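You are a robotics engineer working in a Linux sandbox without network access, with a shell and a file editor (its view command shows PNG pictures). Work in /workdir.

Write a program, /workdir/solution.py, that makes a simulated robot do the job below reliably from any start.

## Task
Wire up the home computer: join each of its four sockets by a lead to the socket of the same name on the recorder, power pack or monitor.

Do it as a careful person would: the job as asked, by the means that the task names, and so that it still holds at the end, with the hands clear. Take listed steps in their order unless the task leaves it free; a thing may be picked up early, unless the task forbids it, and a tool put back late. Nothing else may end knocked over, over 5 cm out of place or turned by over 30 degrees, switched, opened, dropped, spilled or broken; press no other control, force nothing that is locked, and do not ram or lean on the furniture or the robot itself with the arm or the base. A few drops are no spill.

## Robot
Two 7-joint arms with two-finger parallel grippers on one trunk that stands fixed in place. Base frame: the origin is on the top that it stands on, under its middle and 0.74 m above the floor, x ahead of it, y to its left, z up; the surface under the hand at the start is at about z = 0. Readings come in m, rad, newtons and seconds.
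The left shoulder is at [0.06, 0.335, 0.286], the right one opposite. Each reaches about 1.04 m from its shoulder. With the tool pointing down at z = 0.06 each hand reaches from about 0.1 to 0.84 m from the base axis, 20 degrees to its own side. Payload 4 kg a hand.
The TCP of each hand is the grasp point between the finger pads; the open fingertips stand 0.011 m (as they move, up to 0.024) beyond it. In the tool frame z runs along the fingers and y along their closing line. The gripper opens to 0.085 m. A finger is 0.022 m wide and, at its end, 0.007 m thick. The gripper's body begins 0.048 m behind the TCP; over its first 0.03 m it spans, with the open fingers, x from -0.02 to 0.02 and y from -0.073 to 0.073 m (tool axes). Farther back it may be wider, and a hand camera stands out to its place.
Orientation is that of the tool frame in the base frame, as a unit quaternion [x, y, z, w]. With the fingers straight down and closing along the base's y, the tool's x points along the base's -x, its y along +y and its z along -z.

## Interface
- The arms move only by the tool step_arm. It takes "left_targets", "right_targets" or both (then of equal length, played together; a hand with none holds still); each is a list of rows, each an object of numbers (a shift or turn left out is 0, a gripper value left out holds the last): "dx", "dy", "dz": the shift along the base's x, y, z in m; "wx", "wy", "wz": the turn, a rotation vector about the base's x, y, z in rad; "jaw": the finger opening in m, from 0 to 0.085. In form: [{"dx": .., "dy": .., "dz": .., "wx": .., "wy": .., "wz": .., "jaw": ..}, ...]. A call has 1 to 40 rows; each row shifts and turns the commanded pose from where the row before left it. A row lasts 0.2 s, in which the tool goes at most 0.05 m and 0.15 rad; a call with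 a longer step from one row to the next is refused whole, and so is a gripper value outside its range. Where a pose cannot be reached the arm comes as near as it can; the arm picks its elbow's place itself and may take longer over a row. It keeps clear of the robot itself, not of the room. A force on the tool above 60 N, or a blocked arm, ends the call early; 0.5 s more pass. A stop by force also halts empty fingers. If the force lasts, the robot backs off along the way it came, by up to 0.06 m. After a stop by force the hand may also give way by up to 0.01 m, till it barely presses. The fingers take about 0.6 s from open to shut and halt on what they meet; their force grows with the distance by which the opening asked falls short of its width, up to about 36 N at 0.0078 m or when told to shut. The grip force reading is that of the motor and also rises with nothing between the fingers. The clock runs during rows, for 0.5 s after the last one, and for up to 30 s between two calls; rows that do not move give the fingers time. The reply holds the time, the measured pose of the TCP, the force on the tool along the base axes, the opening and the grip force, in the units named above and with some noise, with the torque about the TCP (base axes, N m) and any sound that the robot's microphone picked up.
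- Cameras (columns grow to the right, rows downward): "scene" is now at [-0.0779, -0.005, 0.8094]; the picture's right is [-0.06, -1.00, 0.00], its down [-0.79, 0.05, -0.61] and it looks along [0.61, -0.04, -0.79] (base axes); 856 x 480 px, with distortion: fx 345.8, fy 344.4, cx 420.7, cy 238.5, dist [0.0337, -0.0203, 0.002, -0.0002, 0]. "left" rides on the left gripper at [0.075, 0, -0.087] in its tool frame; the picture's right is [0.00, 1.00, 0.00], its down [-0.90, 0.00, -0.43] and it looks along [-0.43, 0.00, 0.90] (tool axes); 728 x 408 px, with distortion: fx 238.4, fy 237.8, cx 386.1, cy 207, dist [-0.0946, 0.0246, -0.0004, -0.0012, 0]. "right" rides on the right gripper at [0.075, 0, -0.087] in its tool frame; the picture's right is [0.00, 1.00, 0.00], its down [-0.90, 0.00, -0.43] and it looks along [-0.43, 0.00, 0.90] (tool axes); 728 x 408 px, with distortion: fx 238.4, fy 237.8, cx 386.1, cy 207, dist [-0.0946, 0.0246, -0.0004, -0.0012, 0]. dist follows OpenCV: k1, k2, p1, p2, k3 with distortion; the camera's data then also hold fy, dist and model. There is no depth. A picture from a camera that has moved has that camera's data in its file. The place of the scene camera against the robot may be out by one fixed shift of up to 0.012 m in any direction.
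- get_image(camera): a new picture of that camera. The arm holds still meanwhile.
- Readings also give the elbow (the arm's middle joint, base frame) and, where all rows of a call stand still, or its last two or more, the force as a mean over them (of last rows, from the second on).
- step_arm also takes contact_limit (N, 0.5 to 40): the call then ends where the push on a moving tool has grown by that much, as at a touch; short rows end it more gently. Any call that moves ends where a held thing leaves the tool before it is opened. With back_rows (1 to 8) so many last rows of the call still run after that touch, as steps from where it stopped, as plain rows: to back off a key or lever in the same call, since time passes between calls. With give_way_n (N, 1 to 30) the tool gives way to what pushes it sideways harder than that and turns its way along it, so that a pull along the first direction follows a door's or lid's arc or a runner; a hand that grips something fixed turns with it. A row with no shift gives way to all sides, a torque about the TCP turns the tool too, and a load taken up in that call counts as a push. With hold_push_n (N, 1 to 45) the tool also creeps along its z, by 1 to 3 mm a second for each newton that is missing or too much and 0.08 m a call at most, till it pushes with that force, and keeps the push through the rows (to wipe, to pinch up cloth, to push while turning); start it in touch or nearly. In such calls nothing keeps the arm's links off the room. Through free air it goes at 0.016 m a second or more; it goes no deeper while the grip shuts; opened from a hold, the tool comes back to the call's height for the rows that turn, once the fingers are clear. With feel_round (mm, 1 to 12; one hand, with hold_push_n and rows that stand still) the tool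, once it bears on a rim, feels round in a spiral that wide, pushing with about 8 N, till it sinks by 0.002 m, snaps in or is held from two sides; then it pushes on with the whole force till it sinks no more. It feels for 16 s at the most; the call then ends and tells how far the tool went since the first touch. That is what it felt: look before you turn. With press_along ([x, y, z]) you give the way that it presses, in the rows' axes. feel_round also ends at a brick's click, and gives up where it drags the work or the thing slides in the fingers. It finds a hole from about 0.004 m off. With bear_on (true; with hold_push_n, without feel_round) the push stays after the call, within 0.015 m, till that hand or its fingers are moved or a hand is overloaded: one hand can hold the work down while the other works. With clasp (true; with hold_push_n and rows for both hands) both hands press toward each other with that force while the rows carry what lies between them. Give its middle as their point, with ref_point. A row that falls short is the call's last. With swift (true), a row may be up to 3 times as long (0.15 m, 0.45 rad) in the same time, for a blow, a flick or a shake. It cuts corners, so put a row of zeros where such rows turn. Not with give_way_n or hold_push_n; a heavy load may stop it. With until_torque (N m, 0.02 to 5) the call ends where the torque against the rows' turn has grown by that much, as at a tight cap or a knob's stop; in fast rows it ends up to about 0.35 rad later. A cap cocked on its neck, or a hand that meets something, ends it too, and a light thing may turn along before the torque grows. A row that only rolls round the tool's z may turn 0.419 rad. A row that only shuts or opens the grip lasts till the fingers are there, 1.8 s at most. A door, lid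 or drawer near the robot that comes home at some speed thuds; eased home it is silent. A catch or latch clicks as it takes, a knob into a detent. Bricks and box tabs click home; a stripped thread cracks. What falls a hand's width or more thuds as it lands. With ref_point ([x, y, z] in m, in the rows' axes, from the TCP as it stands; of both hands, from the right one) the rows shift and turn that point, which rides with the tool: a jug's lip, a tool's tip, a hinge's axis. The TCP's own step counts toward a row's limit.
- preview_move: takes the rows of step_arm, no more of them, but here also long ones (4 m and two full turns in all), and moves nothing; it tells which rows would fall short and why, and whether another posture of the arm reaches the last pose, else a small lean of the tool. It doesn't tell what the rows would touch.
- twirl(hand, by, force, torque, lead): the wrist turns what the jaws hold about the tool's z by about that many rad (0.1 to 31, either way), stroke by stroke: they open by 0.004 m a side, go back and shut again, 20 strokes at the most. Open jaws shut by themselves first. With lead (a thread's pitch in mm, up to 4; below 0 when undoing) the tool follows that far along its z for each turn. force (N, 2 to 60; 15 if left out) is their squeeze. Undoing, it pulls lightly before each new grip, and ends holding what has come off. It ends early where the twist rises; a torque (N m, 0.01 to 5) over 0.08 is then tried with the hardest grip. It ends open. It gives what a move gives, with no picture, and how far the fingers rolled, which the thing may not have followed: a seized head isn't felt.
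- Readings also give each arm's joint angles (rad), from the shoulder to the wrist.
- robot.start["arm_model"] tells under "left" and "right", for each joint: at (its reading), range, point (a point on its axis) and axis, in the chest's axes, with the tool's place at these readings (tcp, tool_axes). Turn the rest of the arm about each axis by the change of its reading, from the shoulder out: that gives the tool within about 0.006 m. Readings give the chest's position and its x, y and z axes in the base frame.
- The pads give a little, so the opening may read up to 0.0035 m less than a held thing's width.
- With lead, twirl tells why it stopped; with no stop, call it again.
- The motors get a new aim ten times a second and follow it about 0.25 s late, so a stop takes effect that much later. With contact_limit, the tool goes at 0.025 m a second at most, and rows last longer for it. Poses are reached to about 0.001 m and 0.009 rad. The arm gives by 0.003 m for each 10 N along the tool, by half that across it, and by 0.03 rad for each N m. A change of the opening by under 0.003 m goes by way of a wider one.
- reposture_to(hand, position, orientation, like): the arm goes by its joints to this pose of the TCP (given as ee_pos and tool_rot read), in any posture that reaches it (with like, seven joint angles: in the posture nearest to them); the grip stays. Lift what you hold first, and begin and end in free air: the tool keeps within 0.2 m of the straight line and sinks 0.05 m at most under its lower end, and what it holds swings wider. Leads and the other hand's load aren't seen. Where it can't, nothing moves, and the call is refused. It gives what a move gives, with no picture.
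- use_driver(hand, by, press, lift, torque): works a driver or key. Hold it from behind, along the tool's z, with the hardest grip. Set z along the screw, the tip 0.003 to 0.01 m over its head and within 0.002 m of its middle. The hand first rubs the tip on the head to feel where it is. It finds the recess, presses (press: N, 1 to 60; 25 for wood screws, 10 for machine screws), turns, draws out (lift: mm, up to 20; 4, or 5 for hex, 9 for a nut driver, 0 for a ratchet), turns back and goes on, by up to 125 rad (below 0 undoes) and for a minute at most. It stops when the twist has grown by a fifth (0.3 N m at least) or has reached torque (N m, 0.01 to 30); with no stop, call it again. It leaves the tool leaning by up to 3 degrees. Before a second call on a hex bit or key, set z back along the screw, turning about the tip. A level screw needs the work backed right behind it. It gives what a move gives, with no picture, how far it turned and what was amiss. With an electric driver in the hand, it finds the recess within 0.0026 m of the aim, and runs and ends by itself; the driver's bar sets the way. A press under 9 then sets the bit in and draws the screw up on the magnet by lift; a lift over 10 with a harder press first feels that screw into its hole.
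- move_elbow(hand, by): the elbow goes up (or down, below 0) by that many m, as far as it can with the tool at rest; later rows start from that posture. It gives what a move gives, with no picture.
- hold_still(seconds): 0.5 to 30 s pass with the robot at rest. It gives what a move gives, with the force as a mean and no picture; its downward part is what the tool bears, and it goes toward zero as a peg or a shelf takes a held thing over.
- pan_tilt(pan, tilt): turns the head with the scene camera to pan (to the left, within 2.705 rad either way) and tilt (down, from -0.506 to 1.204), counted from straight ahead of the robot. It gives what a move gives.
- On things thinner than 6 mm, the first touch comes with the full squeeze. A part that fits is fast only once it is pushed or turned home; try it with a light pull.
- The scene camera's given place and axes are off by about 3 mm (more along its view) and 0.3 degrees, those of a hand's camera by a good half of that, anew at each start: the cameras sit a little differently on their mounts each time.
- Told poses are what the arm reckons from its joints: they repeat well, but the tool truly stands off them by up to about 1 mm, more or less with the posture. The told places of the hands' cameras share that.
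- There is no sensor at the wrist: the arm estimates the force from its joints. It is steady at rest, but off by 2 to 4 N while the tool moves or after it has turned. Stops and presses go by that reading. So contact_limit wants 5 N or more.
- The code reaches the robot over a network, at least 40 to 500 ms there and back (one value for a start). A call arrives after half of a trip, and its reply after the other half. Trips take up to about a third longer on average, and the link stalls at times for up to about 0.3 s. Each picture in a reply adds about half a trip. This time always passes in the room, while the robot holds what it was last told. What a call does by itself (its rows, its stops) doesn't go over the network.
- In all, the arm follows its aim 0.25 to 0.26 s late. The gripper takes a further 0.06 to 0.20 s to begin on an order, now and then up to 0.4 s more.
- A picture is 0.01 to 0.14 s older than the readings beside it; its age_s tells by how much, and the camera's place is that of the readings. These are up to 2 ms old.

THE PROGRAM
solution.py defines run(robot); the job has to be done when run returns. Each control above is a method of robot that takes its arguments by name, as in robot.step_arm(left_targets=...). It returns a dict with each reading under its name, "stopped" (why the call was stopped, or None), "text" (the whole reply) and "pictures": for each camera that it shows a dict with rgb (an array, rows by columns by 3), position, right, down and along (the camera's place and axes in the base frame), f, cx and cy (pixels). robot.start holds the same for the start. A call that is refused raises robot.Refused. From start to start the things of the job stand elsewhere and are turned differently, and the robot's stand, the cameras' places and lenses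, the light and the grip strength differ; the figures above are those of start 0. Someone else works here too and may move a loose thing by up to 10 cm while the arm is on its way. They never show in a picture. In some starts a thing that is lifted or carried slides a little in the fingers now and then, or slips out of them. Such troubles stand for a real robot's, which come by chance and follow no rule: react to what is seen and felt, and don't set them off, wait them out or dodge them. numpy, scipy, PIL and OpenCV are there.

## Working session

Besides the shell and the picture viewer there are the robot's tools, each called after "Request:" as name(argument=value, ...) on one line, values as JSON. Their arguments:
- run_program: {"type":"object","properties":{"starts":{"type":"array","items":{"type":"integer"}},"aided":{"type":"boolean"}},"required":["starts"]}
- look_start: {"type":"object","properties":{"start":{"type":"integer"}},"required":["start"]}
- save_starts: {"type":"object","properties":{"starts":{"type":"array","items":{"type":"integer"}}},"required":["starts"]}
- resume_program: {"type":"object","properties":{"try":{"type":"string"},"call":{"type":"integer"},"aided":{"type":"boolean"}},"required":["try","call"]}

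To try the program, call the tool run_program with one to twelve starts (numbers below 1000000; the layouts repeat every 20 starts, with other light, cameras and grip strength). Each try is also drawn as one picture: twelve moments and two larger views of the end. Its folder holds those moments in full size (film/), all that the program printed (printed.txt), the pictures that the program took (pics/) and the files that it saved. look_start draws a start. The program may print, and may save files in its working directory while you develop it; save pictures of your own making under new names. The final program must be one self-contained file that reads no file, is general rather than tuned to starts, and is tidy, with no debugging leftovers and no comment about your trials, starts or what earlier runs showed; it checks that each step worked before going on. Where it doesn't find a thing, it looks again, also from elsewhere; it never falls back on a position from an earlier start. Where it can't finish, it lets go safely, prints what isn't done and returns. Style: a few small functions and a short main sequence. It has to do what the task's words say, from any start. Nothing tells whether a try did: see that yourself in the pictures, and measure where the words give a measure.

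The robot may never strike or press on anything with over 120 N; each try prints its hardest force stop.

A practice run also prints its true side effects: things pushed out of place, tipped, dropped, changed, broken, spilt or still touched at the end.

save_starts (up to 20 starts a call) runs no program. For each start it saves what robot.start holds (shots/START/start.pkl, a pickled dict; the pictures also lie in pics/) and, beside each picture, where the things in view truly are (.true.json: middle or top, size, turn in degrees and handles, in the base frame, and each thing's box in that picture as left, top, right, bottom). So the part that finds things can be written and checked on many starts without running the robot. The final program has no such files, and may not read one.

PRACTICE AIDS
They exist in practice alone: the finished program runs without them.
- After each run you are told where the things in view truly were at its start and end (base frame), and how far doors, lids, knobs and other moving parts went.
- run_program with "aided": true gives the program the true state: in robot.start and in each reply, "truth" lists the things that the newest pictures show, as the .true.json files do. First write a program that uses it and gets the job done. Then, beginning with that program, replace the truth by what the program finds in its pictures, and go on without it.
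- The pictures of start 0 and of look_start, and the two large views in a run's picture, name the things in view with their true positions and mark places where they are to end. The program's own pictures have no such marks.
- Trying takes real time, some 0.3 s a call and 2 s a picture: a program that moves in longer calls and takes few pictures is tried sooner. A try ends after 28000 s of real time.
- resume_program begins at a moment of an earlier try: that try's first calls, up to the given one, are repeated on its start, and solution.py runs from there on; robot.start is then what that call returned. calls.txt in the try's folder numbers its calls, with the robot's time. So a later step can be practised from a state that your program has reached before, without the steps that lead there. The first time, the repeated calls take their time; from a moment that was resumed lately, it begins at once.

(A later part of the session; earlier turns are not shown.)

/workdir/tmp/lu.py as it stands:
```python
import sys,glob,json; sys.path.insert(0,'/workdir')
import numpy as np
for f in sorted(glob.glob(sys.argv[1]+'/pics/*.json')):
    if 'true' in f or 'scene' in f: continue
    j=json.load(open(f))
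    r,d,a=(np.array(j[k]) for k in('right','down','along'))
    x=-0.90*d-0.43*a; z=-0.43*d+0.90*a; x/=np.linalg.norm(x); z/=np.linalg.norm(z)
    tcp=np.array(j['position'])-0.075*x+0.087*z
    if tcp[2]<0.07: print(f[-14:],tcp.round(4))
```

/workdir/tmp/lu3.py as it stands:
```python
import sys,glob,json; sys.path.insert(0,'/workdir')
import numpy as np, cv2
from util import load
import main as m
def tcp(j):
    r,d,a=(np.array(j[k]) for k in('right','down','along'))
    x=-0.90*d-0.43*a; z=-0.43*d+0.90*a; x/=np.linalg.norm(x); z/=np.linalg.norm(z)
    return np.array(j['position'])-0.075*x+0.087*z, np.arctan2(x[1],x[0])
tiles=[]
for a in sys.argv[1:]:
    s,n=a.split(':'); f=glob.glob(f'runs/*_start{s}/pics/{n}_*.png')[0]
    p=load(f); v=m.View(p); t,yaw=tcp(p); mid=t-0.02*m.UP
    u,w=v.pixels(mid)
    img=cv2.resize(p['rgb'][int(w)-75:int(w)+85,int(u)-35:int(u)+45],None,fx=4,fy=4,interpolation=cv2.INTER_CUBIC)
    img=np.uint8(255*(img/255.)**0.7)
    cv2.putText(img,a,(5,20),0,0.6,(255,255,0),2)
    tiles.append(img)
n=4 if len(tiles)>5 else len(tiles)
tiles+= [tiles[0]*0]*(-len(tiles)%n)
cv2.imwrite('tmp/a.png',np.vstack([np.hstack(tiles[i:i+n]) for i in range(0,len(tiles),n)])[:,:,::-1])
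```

View /workdir/runs/032_start61245/film.png

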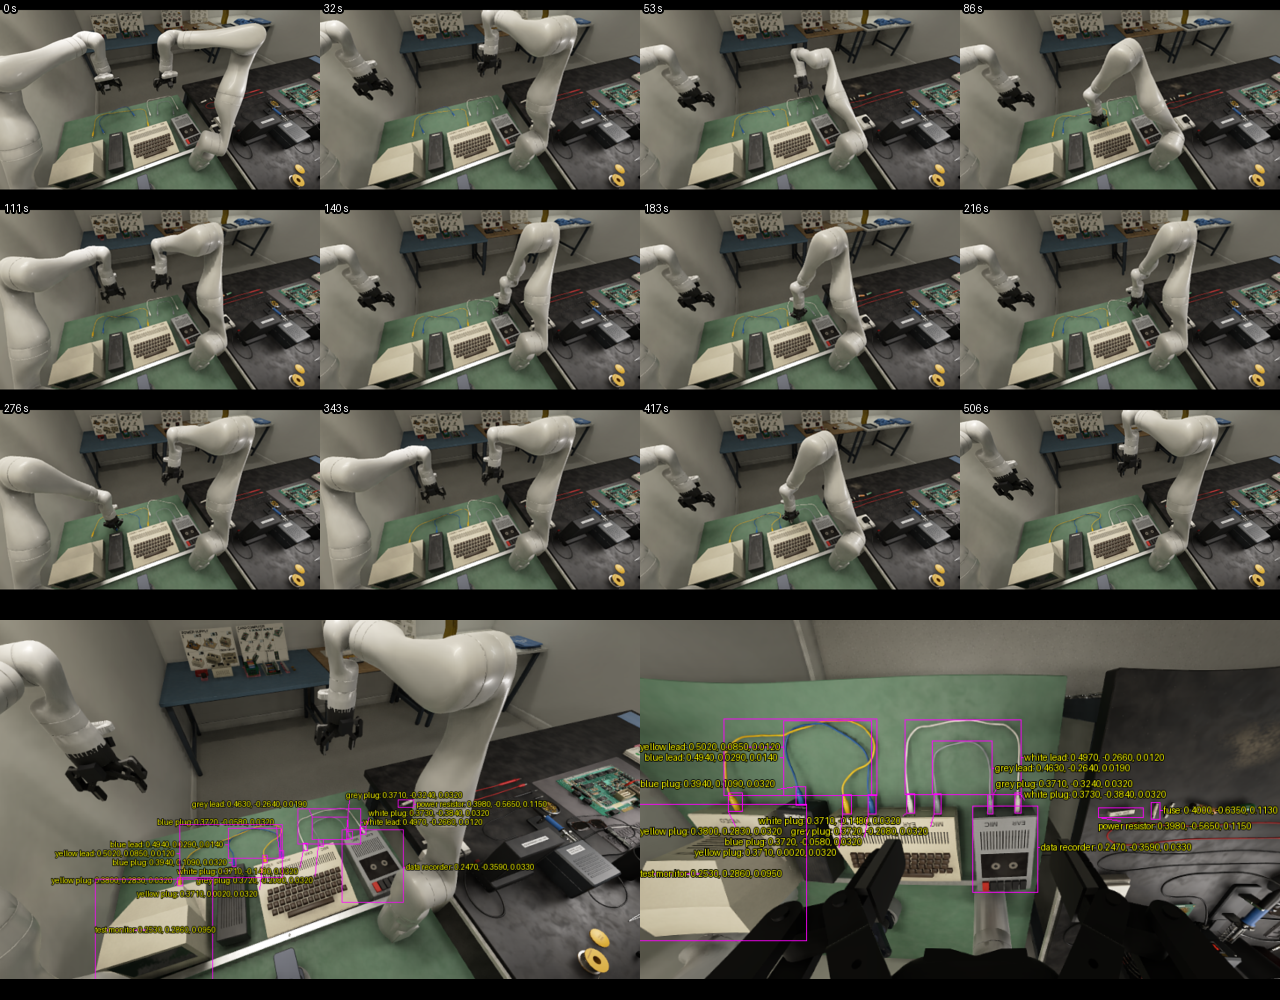

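Request:
run_program(starts=[84350,84351,84352,84353,84354,84355,84356,84357,84358,84359])

```text
start 84350: the program ran to its end; ended at 455 s after 276 calls; force stops 0; side effects: none; picture: runs/033_start84350/film.png
truly, at the start (base frame, m): white lead middle [0.64, -0.21, 0.002]; white plug middle [0.482, -0.139, 0.006], turned 110.0 degrees; white plug middle [0.563, -0.365, 0.006], turned 110.0 degrees; grey lead middle [0.557, -0.232, 0.003]; grey plug middle [0.452, -0.193, 0.006], turned 105.0 degrees; grey plug middle [0.486, -0.318, 0.006], turned 105.0 degrees; blue lead middle [0.622, 0.135, 0.002]; blue plug middle [0.544, -0.005, 0.006], turned 100.0 degrees; blue plug middle [0.502, 0.241, 0.006], turned 100.0 degrees; yellow lead middle [0.654, 0.118, -0.002]; yellow plug middle [0.482, -0.046, 0.006], turned 78.0 degrees; yellow plug middle [0.565, 0.339, 0.006], turned 78.0 degrees; power resistor middle [0.448, -0.515, 0.115], turned 98.0 degrees; data recorder middle [0.297, -0.305, 0.033], turned 93.0 degrees; fuse middle [0.45, -0.585, 0.113], turned -175.0 degrees; power pack middle [0.324, 0.161, 0.031], turned 87.0 degrees
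truly, at the end (base frame, m): white lead middle [0.546, -0.215, 0.012]; white plug middle [0.419, -0.097, 0.032], turned 90.0 degrees; white plug middle [0.423, -0.331, 0.032], turned 92.0 degrees; grey lead middle [0.512, -0.213, 0.018]; grey plug middle [0.419, -0.157, 0.032], turned 90.0 degrees; grey plug middle [0.421, -0.271, 0.032], turned 92.0 degrees; blue lead middle [0.546, 0.064, 0.014]; blue plug middle [0.421, -0.008, 0.032], turned 89.0 degrees; blue plug middle [0.45, 0.154, 0.032], turned 87.0 degrees; yellow lead middle [0.576, 0.166, 0.011]; yellow plug middle [0.421, 0.053, 0.032], turned 90.0 degrees; yellow plug middle [0.426, 0.315, 0.032], turned 89.0 degrees; power resistor middle [0.448, -0.515, 0.115], turned 98.0 degrees; test monitor middle [0.299, 0.317, 0.095], turned 89.0 degrees; fuse middle [0.45, -0.585, 0.113], turned -175.0 degrees; data recorder middle [0.296, -0.306, 0.033], turned 92.0 degrees
All four leads are plugged in.

start 84351: the program ran to its end; ended at 475 s after 309 calls; force stops 0; side effects: none; picture: runs/033_start84351/film.png
truly, at the start (base frame, m): white lead middle [0.614, -0.221, 0.003]; white plug middle [0.459, -0.139, 0.006], turned 106.0 degrees; white plug middle [0.526, -0.369, 0.006], turned 108.0 degrees; grey lead middle [0.632, -0.191, 0.003]; grey plug middle [0.573, -0.098, 0.006], turned 69.0 degrees; grey plug middle [0.519, -0.216, 0.006], turned 71.0 degrees; blue lead middle [0.601, 0.138, 0.002]; blue plug middle [0.471, 0.025, 0.006], turned 88.0 degrees; blue plug middle [0.529, 0.26, 0.006], turned 92.0 degrees; yellow lead middle [0.639, 0.153, 0.001]; yellow plug middle [0.478, -0.022, 0.006], turned 86.0 degrees; yellow plug middle [0.516, 0.371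, 0.006], turned 75.0 degrees; power pack middle [0.311, 0.164, 0.031], turned 92.0 degrees; test monitor middle [0.306, 0.34, 0.095], turned 89.0 degrees; power resistor middle [0.448, -0.515, 0.115], turned 98.0 degrees; data recorder middle [0.295, -0.297, 0.033], turned 90.0 degrees
truly, at the end (base frame, m): white lead middle [0.532, -0.207, 0.013]; white plug middle [0.419, -0.097, 0.032], turned 90.0 degrees; white plug middle [0.419, -0.327, 0.032], turned 90.0 degrees; grey lead middle [0.511, -0.218, 0.017]; grey plug middle [0.419, -0.157, 0.032], turned 90.0 degrees; grey plug middle [0.419, -0.267, 0.032], turned 90.0 degrees; blue lead middle [0.539, 0.08, 0.014]; blue plug middle [0.421, -0.007, 0.032], turned 90.0 degrees; blue plug middle [0.436, 0.167, 0.032], turned 93.0 degrees; yellow lead middle [0.578, 0.18, 0.01]; yellow plug middle [0.421, 0.052, 0.032], turned 89.0 degrees; yellow plug middle [0.433, 0.337, 0.032], turned 89.0 degrees; power resistor middle [0.448, -0.515, 0.115], turned 98.0 degrees; test monitor middle [0.306, 0.34, 0.095], turned 89.0 degrees; fuse middle [0.45, -0.585, 0.113], turned -175.0 degrees; data recorder middle [0.294, -0.297, 0.033], turned 90.0 degrees
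All four leads are plugged in.

start 84352: the program ran to its end; ended at 587 s after 348 calls; force stops 0; side effects: none; picture: runs/033_start84352/film.png
truly, at the start (base frame, m): white lead middle [0.616, -0.236, 0.002]; white plug middle [0.485, -0.123, 0.006], turned 93.0 degrees; white plug middle [0.497, -0.362, 0.006], turned 93.0 degrees; grey lead middle [0.666, -0.169, 0.004]; grey plug middle [0.585, -0.092, 0.006], turned 82.0 degrees; grey plug middle [0.566, -0.22, 0.006], turned 82.0 degrees; blue lead middle [0.573, 0.175, 0.002]; blue plug middle [0.485, 0.041, 0.006], turned 95.0 degrees; blue plug middle [0.461, 0.29, 0.006], turned 95.0 degrees; yellow lead middle [0.632, 0.165, 0.002]; yellow plug middle [0.5, -0.034, 0.006], turned 91.0 degrees; yellow plug middle [0.495, 0.361, 0.006], turned 91.0 degrees; power pack middle [0.295, 0.165, 0.031], turned 90.0 degrees; power resistor middle [0.448, -0.515, 0.115], turned 98.0 degrees; home computer middle [0.301, -0.049, 0.032], turned 92.0 degrees; test monitor middle [0.3, 0.318, 0.095], turned 87.0 degrees
truly, at the end (base frame, m): white lead middle [0.545, -0.211, 0.012]; white plug middle [0.419, -0.092, 0.032], turned 90.0 degrees; white plug middle [0.421, -0.326, 0.032], turned 91.0 degrees; grey lead middle [0.511, -0.213, 0.016]; grey plug middle [0.42, -0.152, 0.032], turned 91.0 degrees; grey plug middle [0.42, -0.266, 0.032], turned 91.0 degrees; blue lead middle [0.532, 0.083, 0.014]; blue plug middle [0.421, -0.002, 0.032], turned 90.0 degrees; blue plug middle [0.421, 0.165, 0.032], turned 90.0 degrees; yellow lead middle [0.578, 0.169, 0.01]; yellow plug middle [0.421, 0.058, 0.032], turned 90.0 degrees; yellow plug middle [0.427, 0.312, 0.032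], turned 88.0 degrees; power resistor middle [0.448, -0.515, 0.115], turned 98.0 degrees; test monitor middle [0.3, 0.318, 0.095], turned 87.0 degrees; fuse middle [0.45, -0.585, 0.113], turned -175.0 degrees; data recorder middle [0.295, -0.299, 0.033], turned 91.0 degrees
All four leads are plugged in.

start 84353: the program ran to its end; ended at 698 s after 397 calls; force stops 0; side effects: none; picture: runs/033_start84353/film.png
truly, at the start (base frame, m): white lead middle [0.615, -0.24, 0.003]; white plug middle [0.491, -0.124, 0.006], turned 89.0 degrees; white plug middle [0.488, -0.363, 0.006], turned 94.0 degrees; grey lead middle [0.618, -0.26, 0.003]; grey plug middle [0.535, -0.184, 0.006], turned 83.0 degrees; grey plug middle [0.519, -0.313, 0.006], turned 84.0 degrees; blue lead middle [0.617, 0.134, 0.002]; blue plug middle [0.485, 0.043, 0.006], turned 73.0 degrees; blue plug middle [0.556, 0.282, 0.006], turned 73.0 degrees; yellow lead middle [0.648, 0.15, 0.0]; yellow plug middle [0.485, -0.024, 0.006], turned 81.0 degrees; yellow plug middle [0.546, 0.366, 0.006], turned 81.0 degrees; data recorder middle [0.31, -0.298, 0.033], turned 90.0 degrees; power resistor middle [0.448, -0.515, 0.115], turned 98.0 degrees; power pack middle [0.356, 0.169, 0.031], turned 92.0 degrees; test monitor middle [0.307, 0.341, 0.095], turned 83.0 degrees
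truly, at the end (base frame, m): white lead middle [0.547, -0.211, 0.012]; white plug middle [0.425, -0.087, 0.032], turned 90.0 degrees; white plug middle [0.421, -0.327, 0.032], turned 91.0 degrees; grey lead middle [0.515, -0.208, 0.018]; grey plug middle [0.426, -0.147, 0.032], turned 91.0 degrees; grey plug middle [0.42, -0.268, 0.032], turned 91.0 degrees; blue lead middle [0.535, 0.09, 0.014]; blue plug middle [0.427, 0.003, 0.032], turned 90.0 degrees; blue plug middle [0.423, 0.17, 0.032], turned 92.0 degrees; yellow lead middle [0.583, 0.168, 0.01]; yellow plug middle [0.427, 0.062, 0.032], turned 88.0 degrees; yellow plug middle [0.432, 0.324, 0.032], turned 82.0 degrees; power resistor middle [0.448, -0.515, 0.115], turned 98.0 degrees; test monitor middle [0.306, 0.341, 0.095], turned 83.0 degrees; fuse middle [0.45, -0.585, 0.113], turned -175.0 degrees; data recorder middle [0.296, -0.3, 0.033], turned 91.0 degrees
Looking again: the plug has not gone home in the POWER socket.
Looking again: the plug has not gone home in the POWER socket.
All four leads are plugged in.

start 84354: the program ran to its end; ended at 520 s after 275 calls; force stops 0; side effects: none; picture: runs/033_start84354/film.png
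truly, at the start (base frame, m): white lead middle [0.629, -0.279, 0.002]; white plug middle [0.516, -0.147, 0.006], turned 85.0 degrees; white plug middle [0.493, -0.386, 0.006], turned 84.0 degrees; grey lead middle [0.571, -0.258, 0.003]; grey plug middle [0.469, -0.209, 0.006], turned 100.0 degrees; grey plug middle [0.491, -0.338, 0.006], turned 100.0 degrees; blue lead middle [0.581, 0.088, 0.002]; blue plug middle [0.46, -0.018, 0.006], turned 80.0 degrees; blue plug middle [0.503, 0.228, 0.006], turned 80.0 degrees; yellow lead middle [0.652, 0.098, 0.0]; yellow plug middle [0.501, -0.087, 0.006], turned 85.0 degrees; yellow plug middle [0.535, 0.306, 0.006], turned 85.0 degrees; power resistor middle [0.448, -0.515, 0.115], turned 98.0 degrees; power pack middle [0.302, 0.155, 0.031], turned 88.0 degrees; data recorder middle [0.313, -0.31, 0.033], turned 92.0 degrees; test monitor middle [0.306, 0.319, 0.095], turned 87.0 degrees
truly, at the end (base frame, m): white lead middle [0.544, -0.219, 0.012]; white plug middle [0.419, -0.097, 0.032], turned 90.0 degrees; white plug middle [0.421, -0.338, 0.032], turned 91.0 degrees; grey lead middle [0.511, -0.218, 0.019]; grey plug middle [0.419, -0.157, 0.032], turned 90.0 degrees; grey plug middle [0.42, -0.279, 0.032], turned 91.0 degrees; blue lead middle [0.536, 0.071, 0.014]; blue plug middle [0.421, -0.007, 0.032], turned 90.0 degrees; blue plug middle [0.428, 0.151, 0.032], turned 88.0 degrees; yellow lead middle [0.581, 0.163, 0.01]; yellow plug middle [0.421, 0.053, 0.032], turned 90.0 degrees; yellow plug middle [0.433, 0.313, 0.032], turned 88.0 degrees; power resistor middle [0.448, -0.515, 0.115], turned 98.0 degrees; test monitor middle [0.306, 0.319, 0.095], turned 87.0 degrees; fuse middle [0.45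, -0.585, 0.113], turned -175.0 degrees; data recorder middle [0.295, -0.31, 0.033], turned 91.0 degrees
All four leads are plugged in.

start 84355: the program ran to its end; ended at 409 s after 279 calls; force stops 0; side effects: none; picture: runs/033_start84355/film.png
truly, at the start (base frame, m): white lead middle [0.588, -0.226, 0.002]; white plug middle [0.468, -0.1, 0.006], turned 87.0 degrees; white plug middle [0.457, -0.34, 0.006], turned 87.0 degrees; grey lead middle [0.573, -0.189, 0.003]; grey plug middle [0.464, -0.16, 0.006], turned 111.0 degrees; grey plug middle [0.51, -0.282, 0.006], turned 111.0 degrees; blue lead middle [0.602, 0.104, 0.002]; blue plug middle [0.481, -0.001, 0.006], turned 80.0 degrees; blue plug middle [0.524, 0.245, 0.006], turned 80.0 degrees; yellow lead middle [0.645, 0.122, 0.001]; yellow plug middle [0.482, -0.053, 0.006], turned 81.0 degrees; yellow plug middle [0.543, 0.338, 0.006], turned 81.0 degrees; power pack middle [0.303, 0.165, 0.031], turned 92.0 degrees; test monitor middle [0.309, 0.328, 0.095], turned 86.0 degrees; data recorder middle [0.295, -0.297, 0.033], turned 90.0 degrees; home computer middle [0.295, -0.052, 0.032], turned 90.0 degrees
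truly, at the end (base frame, m): white lead middle [0.544, -0.215, 0.012]; white plug middle [0.419, -0.097, 0.032], turned 90.0 degrees; white plug middle [0.419, -0.327, 0.032], turned 90.0 degrees; grey lead middle [0.511, -0.213, 0.019]; grey plug middle [0.419, -0.157, 0.032], turned 90.0 degrees; grey plug middle [0.419, -0.268, 0.032], turned 90.0 degrees; blue lead middle [0.534, 0.082, 0.014]; blue plug middle [0.421, -0.007, 0.032], turned 90.0 degrees; blue plug middle [0.428, 0.168, 0.032], turned 92.0 degrees; yellow lead middle [0.581, 0.164, 0.01]; yellow plug middle [0.421, 0.053, 0.032], turned 90.0 degrees; yellow plug middle [0.436, 0.32, 0.032], turned 86.0 degrees; power resistor middle [0.448, -0.515, 0.115], turned 98.0 degrees; test monitor middle [0.309, 0.328, 0.095], turned 86.0 degrees; fuse middle [0.45, -0.585, 0.113], turned -175.0 degrees; data recorder middle [0.294, -0.298, 0.033], turned 90.0 degrees
All four leads are plugged in.

start 84356: the program ran to its end; ended at 514 s after 285 calls; force stops 0; side effects: none; picture: runs/033_start84356/film.png
truly, at the start (base frame, m): white lead middle [0.629, -0.237, 0.002]; white plug middle [0.487, -0.138, 0.006], turned 99.0 degrees; white plug middle [0.524, -0.375, 0.006], turned 99.0 degrees; grey lead middle [0.601, -0.225, 0.003]; grey plug middle [0.491, -0.201, 0.006], turned 112.0 degrees; grey plug middle [0.541, -0.321, 0.006], turned 112.0 degrees; blue lead middle [0.616, 0.121, 0.002]; blue plug middle [0.511, -0.001, 0.006], turned 88.0 degrees; blue plug middle [0.52, 0.249, 0.006], turned 88.0 degrees; yellow lead middle [0.622, 0.148, 0.002]; yellow plug middle [0.497, -0.055, 0.006], turned 93.0 degrees; yellow plug middle [0.479, 0.339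, 0.006], turned 93.0 degrees; power resistor middle [0.448, -0.515, 0.115], turned 98.0 degrees; data recorder middle [0.295, -0.297, 0.033], turned 90.0 degrees; power pack middle [0.295, 0.165, 0.031], turned 90.0 degrees; home computer middle [0.304, -0.057, 0.032], turned 94.0 degrees
truly, at the end (base frame, m): white lead middle [0.546, -0.214, 0.012]; white plug middle [0.422, -0.103, 0.032], turned 91.0 degrees; white plug middle [0.419, -0.328, 0.032], turned 90.0 degrees; grey lead middle [0.513, -0.215, 0.018]; grey plug middle [0.423, -0.163, 0.032], turned 92.0 degrees; grey plug middle [0.419, -0.268, 0.032], turned 90.0 degrees; blue lead middle [0.532, 0.079, 0.014]; blue plug middle [0.423, -0.014, 0.032], turned 90.0 degrees; blue plug middle [0.421, 0.165, 0.032], turned 90.0 degrees; yellow lead middle [0.58, 0.179, 0.01]; yellow plug middle [0.422, 0.046, 0.032], turned 91.0 degrees; yellow plug middle [0.433, 0.336, 0.032], turned 90.0 degrees; power resistor middle [0.448, -0.515, 0.115], turned 98.0 degrees; test monitor middle [0.306, 0.336, 0.095], turned 90.0 degrees; fuse middle [0.45, -0.585, 0.113], turned -175.0 degrees; data recorder middle [0.294, -0.298, 0.033], turned 90.0 degrees
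All four leads are plugged in.

start 84357: the program ran to its end; ended at 513 s after 279 calls; force stops 0; side effects: none; picture: runs/033_start84357/film.png
truly, at the start (base frame, m): white lead middle [0.631, -0.249, 0.002]; white plug middle [0.516, -0.119, 0.006], turned 85.0 degrees; white plug middle [0.496, -0.358, 0.006], turned 85.0 degrees; grey lead middle [0.595, -0.28, 0.003]; grey plug middle [0.541, -0.181, 0.006], turned 64.0 degrees; grey plug middle [0.483, -0.297, 0.006], turned 64.0 degrees; blue lead middle [0.614, 0.14, 0.002]; blue plug middle [0.514, 0.014, 0.006], turned 90.0 degrees; blue plug middle [0.513, 0.264, 0.006], turned 90.0 degrees; yellow lead middle [0.614, 0.169, 0.002]; yellow plug middle [0.484, -0.031, 0.006], turned 91.0 degrees; yellow plug middle [0.475, 0.364, 0.006], turned 91.0 degrees; power pack middle [0.305, 0.164, 0.031], turned 92.0 degrees; power resistor middle [0.448, -0.515, 0.115], turned 98.0 degrees; data recorder middle [0.295, -0.297, 0.033], turned 90.0 degrees; home computer middle [0.311, -0.05, 0.032], turned 91.0 degrees
truly, at the end (base frame, m): white lead middle [0.546, -0.213, 0.012]; white plug middle [0.425, -0.092, 0.032], turned 92.0 degrees; white plug middle [0.419, -0.328, 0.032], turned 90.0 degrees; grey lead middle [0.514, -0.21, 0.018]; grey plug middle [0.426, -0.152, 0.032], turned 92.0 degrees; grey plug middle [0.419, -0.267, 0.032], turned 90.0 degrees; blue lead middle [0.538, 0.084, 0.014]; blue plug middle [0.424, -0.003, 0.032], turned 90.0 degrees; blue plug middle [0.431, 0.167, 0.032], turned 92.0 degrees; yellow lead middle [0.582, 0.183, 0.01]; yellow plug middle [0.423, 0.057, 0.032], turned 91.0 degrees; yellow plug middle [0.433, 0.32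, 0.032], turned 87.0 degrees; power resistor middle [0.448, -0.515, 0.115], turned 98.0 degrees; test monitor middle [0.306, 0.327, 0.095], turned 87.0 degrees; fuse middle [0.45, -0.585, 0.113], turned -175.0 degrees; data recorder middle [0.294, -0.298, 0.033], turned 90.0 degrees
All four leads are plugged in.

start 84358: the program ran to its end; ended at 451 s after 281 calls; force stops 0; side effects: none; picture: runs/033_start84358/film.png
truly, at the start (base frame, m): white lead middle [0.578, -0.326, 0.002]; white plug middle [0.453, -0.206, 0.006], turned 90.0 degrees; white plug middle [0.452, -0.446, 0.006], turned 90.0 degrees; grey lead middle [0.548, -0.342, 0.003]; grey plug middle [0.48, -0.253, 0.006], turned 73.0 degrees; grey plug middle [0.441, -0.377, 0.006], turned 73.0 degrees; blue lead middle [0.531, 0.059, 0.002]; blue plug middle [0.443, -0.075, 0.006], turned 96.0 degrees; blue plug middle [0.418, 0.174, 0.006], turned 96.0 degrees; yellow lead middle [0.612, 0.003, -0.004]; yellow plug middle [0.426, -0.146, 0.006], turned 73.0 degrees; yellow plug middle [0.542, 0.231, 0.006], turned 74.0 degrees; data recorder middle [0.258, -0.389, 0.033], turned 93.0 degrees; power resistor middle [0.398, -0.615, 0.115], turned 98.0 degrees; home computer middle [0.245, -0.152, 0.032], turned 90.0 degrees; power pack middle [0.26, 0.065, 0.031], turned 93.0 degrees
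truly, at the end (base frame, m): white lead middle [0.497, -0.308, 0.012]; white plug middle [0.369, -0.197, 0.032], turned 90.0 degrees; white plug middle [0.372, -0.415, 0.032], turned 92.0 degrees; grey lead middle [0.462, -0.304, 0.018]; grey plug middle [0.369, -0.257, 0.032], turned 90.0 degrees; grey plug middle [0.37, -0.355, 0.032], turned 92.0 degrees; blue lead middle [0.488, -0.02, 0.014]; blue plug middle [0.371, -0.107, 0.032], turned 90.0 degrees; blue plug middle [0.387, 0.07, 0.032], turned 93.0 degrees; yellow lead middle [0.528, 0.068, 0.011]; yellow plug middle [0.371, -0.047, 0.032], turned 90.0 degrees; yellow plug middle [0.381, 0.217, 0.032], turned 90.0 degrees; test monitor middle [0.254, 0.217, 0.095], turned 90.0 degrees; power resistor middle [0.398, -0.615, 0.115], turned 98.0 degrees; data recorder middle [0.246, -0.389, 0.033], turned 92.0 degrees; home computer middle [0.244, -0.152, 0.032], turned 90.0 degrees
All four leads are plugged in.

start 84359: the program ran to its end; ended at 650 s after 394 calls; force stops 0; side effects: none; picture: runs/033_start84359/film.png
truly, at the start (base frame, m): white lead middle [0.595, -0.259, 0.002]; white plug middle [0.49, -0.121, 0.006], turned 81.0 degrees; white plug middle [0.453, -0.358, 0.006], turned 81.0 degrees; grey lead middle [0.574, -0.271, 0.003]; grey plug middle [0.503, -0.184, 0.006], turned 74.0 degrees; grey plug middle [0.468, -0.309, 0.006], turned 74.0 degrees; blue lead middle [0.6, 0.118, 0.002]; blue plug middle [0.517, -0.02, 0.006], turned 98.0 degrees; blue plug middle [0.484, 0.228, 0.006], turned 98.0 degrees; yellow lead middle [0.657, 0.123, -0.009]; yellow plug middle [0.542, -0.084, 0.006], turned 96.0 degrees; yellow plug middle [0.503,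 0.307, 0.006], turned 94.0 degrees; power resistor middle [0.448, -0.515, 0.115], turned 98.0 degrees; data recorder middle [0.295, -0.297, 0.033], turned 90.0 degrees; power pack middle [0.32, 0.173, 0.031], turned 89.0 degrees; home computer middle [0.307, -0.045, 0.032], turned 89.0 degrees
truly, at the end (base frame, m): white lead middle [0.543, -0.206, 0.012]; white plug middle [0.419, -0.086, 0.032], turned 90.0 degrees; white plug middle [0.419, -0.328, 0.032], turned 90.0 degrees; grey lead middle [0.51, -0.207, 0.019]; grey plug middle [0.419, -0.146, 0.032], turned 90.0 degrees; grey plug middle [0.419, -0.267, 0.032], turned 90.0 degrees; blue lead middle [0.544, 0.08, 0.014]; blue plug middle [0.421, 0.003, 0.032], turned 90.0 degrees; blue plug middle [0.446, 0.171, 0.032], turned 89.0 degrees; yellow lead middle [0.58, 0.177, 0.01]; yellow plug middle [0.421, 0.063, 0.032], turned 89.0 degrees; yellow plug middle [0.43, 0.327, 0.031], turned 90.0 degrees; power resistor middle [0.448, -0.515, 0.115], turned 98.0 degrees; test monitor middle [0.303, 0.326, 0.095], turned 91.0 degrees; fuse middle [0.45, -0.585, 0.113], turned -175.0 degrees; data recorder middle [0.294, -0.298, 0.033], turned 90.0 degrees
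Looking again: the plug has not gone home in the MIC socket.
Looking again: the plug has not gone home in the MIC socket.
All four leads are plugged in.
```

```bash
cd /workdir; md5sum solution.py; ls runs/033_start84353/pics | tr '\n' ' '; echo; cut -c1-200 runs/033_start84353/calls.txt | head -130
```

```text
536f905664121774b15aef9234b2a0c7  solution.py
000_left.json 000_left.png 000_right.json 000_right.png 000_scene.json 000_scene.png 013_left.json 013_left.png 016_left.json 016_left.png 020_right.json 020_right.png 022_right.json 022_right.png 025_right.json 025_right.png 027_left.json 027_left.png 031_left.json 031_left.png 033_left.json 033_left.png 040_left.json 040_left.png 070_left.json 070_left.png 073_left.json 073_left.png 077_right.json 077_right.png 079_right.json 079_right.png 082_right.json 082_right.png 084_left.json 084_left.png 087_right.json 087_right.png 090_right.json 090_right.png 096_right.json 096_right.png 117_right.json 117_right.png 119_right.json 119_right.png 121_left.json 121_left.png 125_left.json 125_left.png 127_left.json 127_left.png 129_left.json 129_left.png 136_left.json 136_left.png 164_left.json 164_left.png 167_left.json 167_left.png 170_right.json 170_right.png 172_right.json 172_right.png 175_right.json 175_right.png 177_left.json 177_left.png 180_right.json 180_right.png 182_right.json 182_right.png 188_right.json 188_right.png 203_right.json 203_right.png 206_right.json 206_right.png 208_left.json 208_left.png 211_right.json 211_right.png 213_right.json 213_right.png 219_right.json 219_right.png 238_right.json 238_right.png 240_right.json 240_right.png 242_left.json 242_left.png 245_right.json 245_right.png 247_right.json 247_right.png 253_right.json 253_right.png 269_right.json 269_right.png 271_right.json 271_right.png 274_left.json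 274_left.png 277_left.json 277_left.png 279_left.json 279_left.png 285_left.json 285_left.png 301_left.json 301_left.png 303_left.json 303_left.png 305_right.json 305_right.png 309_left.json 309_left.png 311_left.json 311_left.png 316_left.json 316_left.png 332_left.json 332_left.png 334_left.json 334_left.png 336_right.json 336_right.png 339_right.json 339_right.png 351_left.json 351_left.png 353_right.json 353_right.png 356_left.json 356_left.png 358_left.json 358_left.png 364_left.json 364_left.png 379_left.json 379_left.png 382_left.json 382_left.png 384_right.json 384_right.png 387_left.json 387_left.png 389_left.json 389_left.png 391_left.json 391_left.png 397_left.json 397_left.png 413_left.json 413_left.png 424_left.json 424_left.png 426_left.json 426_left.png 429_right.json 429_right.png 431_right.json 431_right.png 
1 2.7 s move_elbow
2 3.5 s step_arm
3 7.9 s step_arm
4 17.2 s reposture_to
5 18.2 s move_elbow
6 19.1 s step_arm
7 20.2 s step_arm
8 28.8 s reposture_to
9 31.3 s step_arm
10 31.4 s get_image
11 35.8 s step_arm
12 35.9 s get_image
13 40.4 s step_arm
14 43.2 s step_arm
15 43.4 s get_image
16 48.0 s step_arm
17 48.2 s get_image
18 52.1 s step_arm
19 52.3 s get_image
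20 55.3 s step_arm
21 55.4 s get_image
22 57.6 s step_arm
23 59.3 s step_arm
24 59.4 s get_image
25 61.4 s step_arm
26 61.7 s get_image
27 63.1 s step_arm
28 65.4 s step_arm
29 66.6 s step_arm
30 76.4 s step_arm
31 76.5 s get_image
32 78.0 s step_arm
33 79.0 s step_arm
34 80.1 s step_arm
35 81.2 s step_arm
36 82.2 s step_arm
37 83.1 s step_arm
38 84.0 s step_arm
39 84.8 s step_arm
40 85.9 s step_arm
41 86.8 s step_arm
42 87.8 s step_arm
43 90.9 s step_arm
44 100.5 s step_arm
45 101.6 s step_arm
46 103.1 s step_arm
47 104.0 s move_elbow
48 105.7 s step_arm
49 117.4 s step_arm
50 118.9 s reposture_to
51 119.8 s move_elbow
52 120.7 s step_arm
53 124.8 s step_arm
54 125.9 s reposture_to
55 128.3 s step_arm
56 128.5 s get_image
57 133.2 s step_arm
58 133.3 s get_image
59 137.9 s step_arm
60 140.8 s step_arm
61 141.0 s get_image
62 145.2 s step_arm
63 145.4 s get_image
64 148.9 s step_arm
65 149.0 s get_image
66 151.8 s step_arm
67 152.0 s get_image
68 154.4 s step_arm
69 156.2 s step_arm
70 156.4 s get_image
71 158.3 s step_arm
72 158.5 s get_image
73 159.8 s step_arm
74 162.1 s step_arm
75 163.2 s step_arm
76 171.1 s step_arm
77 171.2 s get_image
78 172.6 s step_arm
79 173.7 s step_arm
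80 174.8 s step_arm
81 175.8 s step_arm
82 176.9 s step_arm
83 178.0 s step_arm
84 179.0 s step_arm
85 180.1 s step_arm
86 181.2 s step_arm
87 182.0 s step_arm
88 182.9 s step_arm
89 183.8 s step_arm
90 184.8 s step_arm
91 186.1 s step_arm
92 186.9 s step_arm
93 188.5 s step_arm
94 190.0 s step_arm
95 191.2 s step_arm
96 191.4 s get_image
97 193.9 s step_arm
98 194.1 s get_image
99 197.2 s step_arm
100 197.3 s get_image
101 199.8 s step_arm
102 201.5 s step_arm
103 201.6 s get_image
104 203.9 s step_arm
105 204.0 s get_image
106 205.6 s step_arm
107 205.7 s get_image
108 207.2 s step_arm
109 208.3 s step_arm
110 210.6 s step_arm
111 211.6 s step_arm
112 222.0 s step_arm
113 222.2 s get_image
114 223.8 s step_arm
115 224.9 s step_arm
116 225.9 s step_arm
117 227.0 s step_arm
118 228.1 s step_arm
119 228.9 s step_arm
120 230.0 s step_arm
121 230.8 s step_arm
122 231.7 s step_arm
123 232.6 s step_arm
124 233.6 s step_arm
125 236.5 s step_arm
126 246.8 s step_arm
127 248.4 s step_arm
128 250.0 s step_arm
129 251.0 s move_elbow
130 252.5 s step_arm
```

View /workdir/runs/033_start84353/film.png

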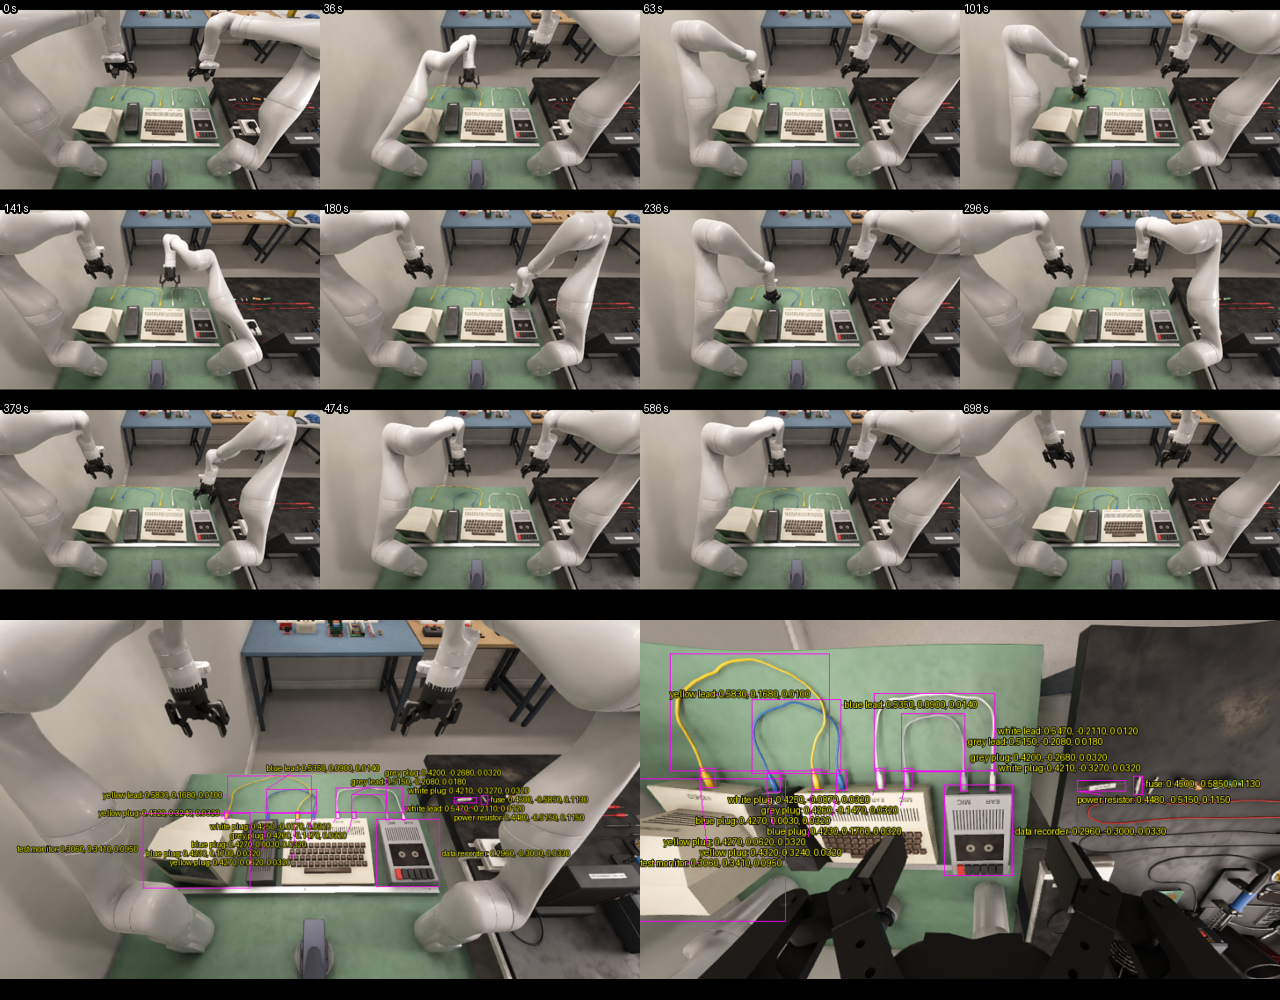

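```bash
cd /workdir; cat main.py shim.py > solution.py; python3 tmp/lu3.py 84353:040 84353:136 84353:285 84353:316; ls runs/033_start84359/pics | grep png | tr '\n' ' '; python3 tmp/lu.py runs/033_start84359 2>&1 | tail -20
```

```text
000_left.png 000_right.png 000_scene.png 013_left.png 016_left.png 020_right.png 022_right.png 025_right.png 027_left.png 031_right.png 033_right.png 040_right.png 075_left.png 078_left.png 082_right.png 084_right.png 087_right.png 089_left.png 092_left.png 095_left.png 101_left.png 119_left.png 122_left.png 124_right.png 127_left.png 129_left.png 135_left.png 152_left.png 154_left.png 156_right.png 160_right.png 162_right.png 168_right.png 185_right.png 187_right.png 189_left.png 192_left.png 194_left.png 200_left.png 215_left.png 217_left.png 219_right.png 223_right.png 225_right.png 227_right.png 234_right.png 267_left.png 269_left.png 273_right.png 275_right.png 277_right.png 279_left.png 282_left.png 284_left.png 290_left.png 313_left.png 315_left.png 317_right.png 320_right.png 322_right.png 328_right.png 345_right.png 347_right.png 349_left.png 353_right.png 355_right.png 360_right.png 378_right.png 380_right.png 382_left.png 385_right.png 387_right.png 393_right.png 410_right.png 421_left.png 423_left.png 426_right.png 428_right.png 040_right.json [ 0.4682 -0.149   0.0516]
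/101_left.json [0.4639 0.0543 0.052 ]
/135_left.json [0.4563 0.0022 0.0529]
168_right.json [ 0.4578 -0.0833  0.0526]
/200_left.json [0.4802 0.1703 0.0524]
234_right.json [ 0.4573 -0.1426  0.0522]
/290_left.json [0.4634 0.3266 0.0523]
328_right.json [ 0.4575 -0.1431  0.0519]
360_right.json [ 0.4579 -0.2645  0.0523]
393_right.json [ 0.4577 -0.3235  0.0519]
```

View /workdir/tmp/a.png

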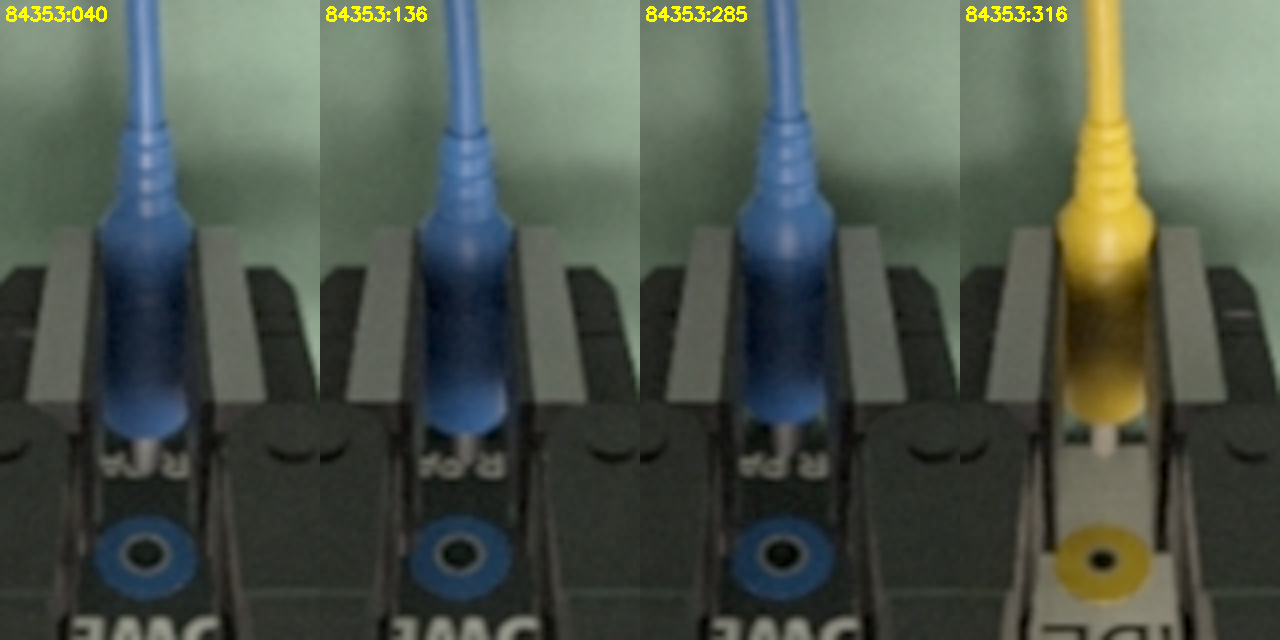

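Request:
run_program(starts=[84353,84359], aided=true)

```text
start 84353: the program ran to its end; ended at 493 s after 301 calls; force stops 0; side effects: none; picture: runs/034_start84353/film.png
truly, at the start (base frame, m): white lead middle [0.615, -0.24, 0.003]; white plug middle [0.491, -0.124, 0.006], turned 89.0 degrees; white plug middle [0.488, -0.363, 0.006], turned 94.0 degrees; grey lead middle [0.618, -0.26, 0.003]; grey plug middle [0.535, -0.184, 0.006], turned 83.0 degrees; grey plug middle [0.519, -0.313, 0.006], turned 84.0 degrees; blue lead middle [0.617, 0.134, 0.002]; blue plug middle [0.485, 0.043, 0.006], turned 73.0 degrees; blue plug middle [0.556, 0.282, 0.006], turned 73.0 degrees; yellow lead middle [0.648, 0.15, 0.0]; yellow plug middle [0.485, -0.024, 0.006], turned 81.0 degrees; yellow plug middle [0.546, 0.366, 0.006], turned 81.0 degrees; data recorder middle [0.31, -0.298, 0.033], turned 90.0 degrees; power resistor middle [0.448, -0.515, 0.115], turned 98.0 degrees; power pack middle [0.356, 0.169, 0.031], turned 92.0 degrees; test monitor middle [0.307, 0.341, 0.095], turned 83.0 degrees
truly, at the end (base frame, m): white lead middle [0.544, -0.211, 0.012]; white plug middle [0.421, -0.087, 0.032], turned 90.0 degrees; white plug middle [0.419, -0.326, 0.032], turned 90.0 degrees; grey lead middle [0.512, -0.207, 0.019]; grey plug middle [0.421, -0.147, 0.032], turned 91.0 degrees; grey plug middle [0.419, -0.266, 0.032], turned 90.0 degrees; blue lead middle [0.56, 0.082, 0.013]; blue plug middle [0.424, 0.002, 0.032], turned 89.0 degrees; blue plug middle [0.48, 0.175, 0.031], turned 93.0 degrees; yellow lead middle [0.582, 0.169, 0.01]; yellow plug middle [0.422, 0.062, 0.032], turned 88.0 degrees; yellow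 plug middle [0.433, 0.324, 0.032], turned 82.0 degrees; power resistor middle [0.448, -0.515, 0.115], turned 98.0 degrees; test monitor middle [0.307, 0.341, 0.095], turned 83.0 degrees; fuse middle [0.45, -0.585, 0.113], turned -175.0 degrees; power pack middle [0.351, 0.169, 0.031], turned 93.0 degrees
All four leads are plugged in.

start 84359: the program ran to its end; ended at 432 s after 277 calls; force stops 0; side effects: none; picture: runs/034_start84359/film.png
truly, at the start (base frame, m): white lead middle [0.595, -0.259, 0.002]; white plug middle [0.49, -0.121, 0.006], turned 81.0 degrees; white plug middle [0.453, -0.358, 0.006], turned 81.0 degrees; grey lead middle [0.574, -0.271, 0.003]; grey plug middle [0.503, -0.184, 0.006], turned 74.0 degrees; grey plug middle [0.468, -0.309, 0.006], turned 74.0 degrees; blue lead middle [0.6, 0.118, 0.002]; blue plug middle [0.517, -0.02, 0.006], turned 98.0 degrees; blue plug middle [0.484, 0.228, 0.006], turned 98.0 degrees; yellow lead middle [0.657, 0.123, -0.009]; yellow plug middle [0.542, -0.084, 0.006], turned 96.0 degrees; yellow plug middle [0.503, 0.307, 0.006], turned 94.0 degrees; power resistor middle [0.448, -0.515, 0.115], turned 98.0 degrees; data recorder middle [0.295, -0.297, 0.033], turned 90.0 degrees; power pack middle [0.32, 0.173, 0.031], turned 89.0 degrees; home computer middle [0.307, -0.045, 0.032], turned 89.0 degrees
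truly, at the end (base frame, m): white lead middle [0.545, -0.21, 0.012]; white plug middle [0.422, -0.089, 0.032], turned 91.0 degrees; white plug middle [0.419, -0.327, 0.032], turned 90.0 degrees; grey lead middle [0.513, -0.209, 0.018]; grey plug middle [0.425, -0.149, 0.032], turned 91.0 degrees; grey plug middle [0.419, -0.267, 0.032], turned 90.0 degrees; blue lead middle [0.546, 0.081, 0.014]; blue plug middle [0.423, 0.001, 0.032], turned 91.0 degrees; blue plug middle [0.447, 0.17, 0.032], turned 89.0 degrees; yellow lead middle [0.58, 0.178, 0.011]; yellow plug middle [0.422, 0.06, 0.032], turned 90.0 degrees; yellow plug middle [0.43, 0.327, 0.032], turned 91.0 degrees; power resistor middle [0.448, -0.515, 0.115], turned 98.0 degrees; test monitor middle [0.303, 0.326, 0.095], turned 90.0 degrees; fuse middle [0.45, -0.585, 0.113], turned -175.0 degrees; data recorder middle [0.294, -0.298, 0.033], turned 90.0 degrees
All four leads are plugged in.
```

```bash
cd /workdir; cat probe.py; ls -la runs/033_start84353 | head; cat tmp/strokes2.py; grep -n -A16 "picture left line_up" runs/034_start84353/out.txt | head -24 | cut -c1-220
```

```text
# ======== probe, development only ========
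def _truth(robot, cam, tag):
    st = robot.get_image(camera=cam)
    cv2.imwrite(f'probe_{len(_P):02d}_{tag}_{cam}.png', st['pictures'][cam]['rgb'][:, :, ::-1])
    _P.append((tag, cam, st['pictures'][cam], st.get('truth'), *[robot.last[k] for k in ('right_ee_pos','right_tool_rot','right_grip_width','right_grasp_force')]))
    pickle.dump(_P, open('probe.pkl', 'wb'))
_P = []
def _run(robot):
    arms = left, right = [Arm(robot, 'left'), Arm(robot, 'right')]
    recover(arms)
    sockets = survey(arms, 0)
    plug, socket = next_job(loose_plugs(arms, sockets, [], 0), sockets, dict.fromkeys(LEADS, 0))
    left.park()
    inspect(right, socket)
    close = hover(right, plug, 0)
    left.travel((np.array([0.50, 0.10, 0.2]), facing(np.pi / 2, 0)), (np.array([0.50, 0.0, 0.10]), facing(np.pi / 2, 0.35)))
    both = lambda tag: (_truth(robot, 'left', tag), _truth(robot, 'right', tag))
    both('lying')
    right.travel(holding_at(close.at, close.yaw, 0, 0.05), jaw=NARROW)
    right.travel(holding_at(close.at, close.yaw, 0), step=0.008)
    both('down')
    right.set_jaw(0)
    both('shut')
    right.travel((raised(right.at, 0.052), right.turn), contact_limit=12)
    both('up1')
    right.travel((raised(right.at, CARRY_Z + GRIP_DEPTH), right.turn), contact_limit=12)
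    both('up2')
    before = socket.at + (NOSE + 0.014 + 0.022) * heading(socket.yaw) + 0.02 * UP
    carry(right, before, facing(socket.yaw))
    both('before')
total 1568
drwxr-xr-x   4 agent agent    4096 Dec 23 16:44 .
drwxr-xr-x 128 agent agent    4096 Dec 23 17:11 ..
-rw-r--r--   1 agent agent    8322 Jan  1  1970 calls.txt
drwxr-xr-x   2 agent agent    4096 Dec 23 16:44 film
-rw-r--r--   1 agent agent 1533912 Jan  1  1970 film.png
drwxr-xr-x   2 agent agent    4096 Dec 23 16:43 pics
-rw-r--r--   1 agent agent     157 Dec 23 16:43 printed.txt
-rw-r--r--   1 agent agent   33380 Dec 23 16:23 solution.py
import re,glob,numpy as np,collections,sys
rows=[]
for d in sorted(glob.glob('runs/019_*')+glob.glob('runs/023_*')+glob.glob('runs/026_*')+glob.glob('runs/013_*')+sys.argv[1:]):
    try: L=open(d+'/out.txt').read().split('\n')
    except FileNotFoundError: continue
    cur=[]
    for l in L:
        if 'line_up/shift' in l: cur=[l]
        elif 'push_home/shift' in l: cur.append(l)
        elif l.startswith('## push_home') or l.startswith('SETBACK in push_home'):
            def g(l,k): return np.array([float(x) for x in re.search(k+r'=\[([^\]]*)\]',l).group(1).replace(',',' ').split()])
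            br=[x for x in cur[1:] if g(x,'cmd')[0]<-7]
            feel=cur.index(br[0])-1
            m=re.search(r'Socket\((\w+) \[\s*(\S+)\s+(\S+?)\s*\]',l)
            name=m.group(1) if m else 'FAIL'; y=float(m.group(3)) if m else 0
            dev={'POWER':'pack' if y>0.04 else 'comp','VIDEO':'mon' if y>0.15 else 'comp'}.get(name,'jack')
            slide=(float(m.group(2))+0.0155-g(cur[-1],'at')[0])*1000 if m else 0
            rows.append((dev,name,feel,len(br),round(slide,1),d[5:],[round(g(x,'F')[0],1) for x in br],g(cur[feel],'F').round(1)))
for dev in('pack','mon','comp','jack'):
    R=[r for r in rows if r[0]==dev]
    print(dev,len(R),'pushes',sorted(collections.Counter(r[3] for r in R).items()),'feel',sorted(collections.Counter(r[2] for r in R).items()))
for r in rows:
    if r[0]=='pack' or r[3]>2 or r[2]<5: print(r)
```

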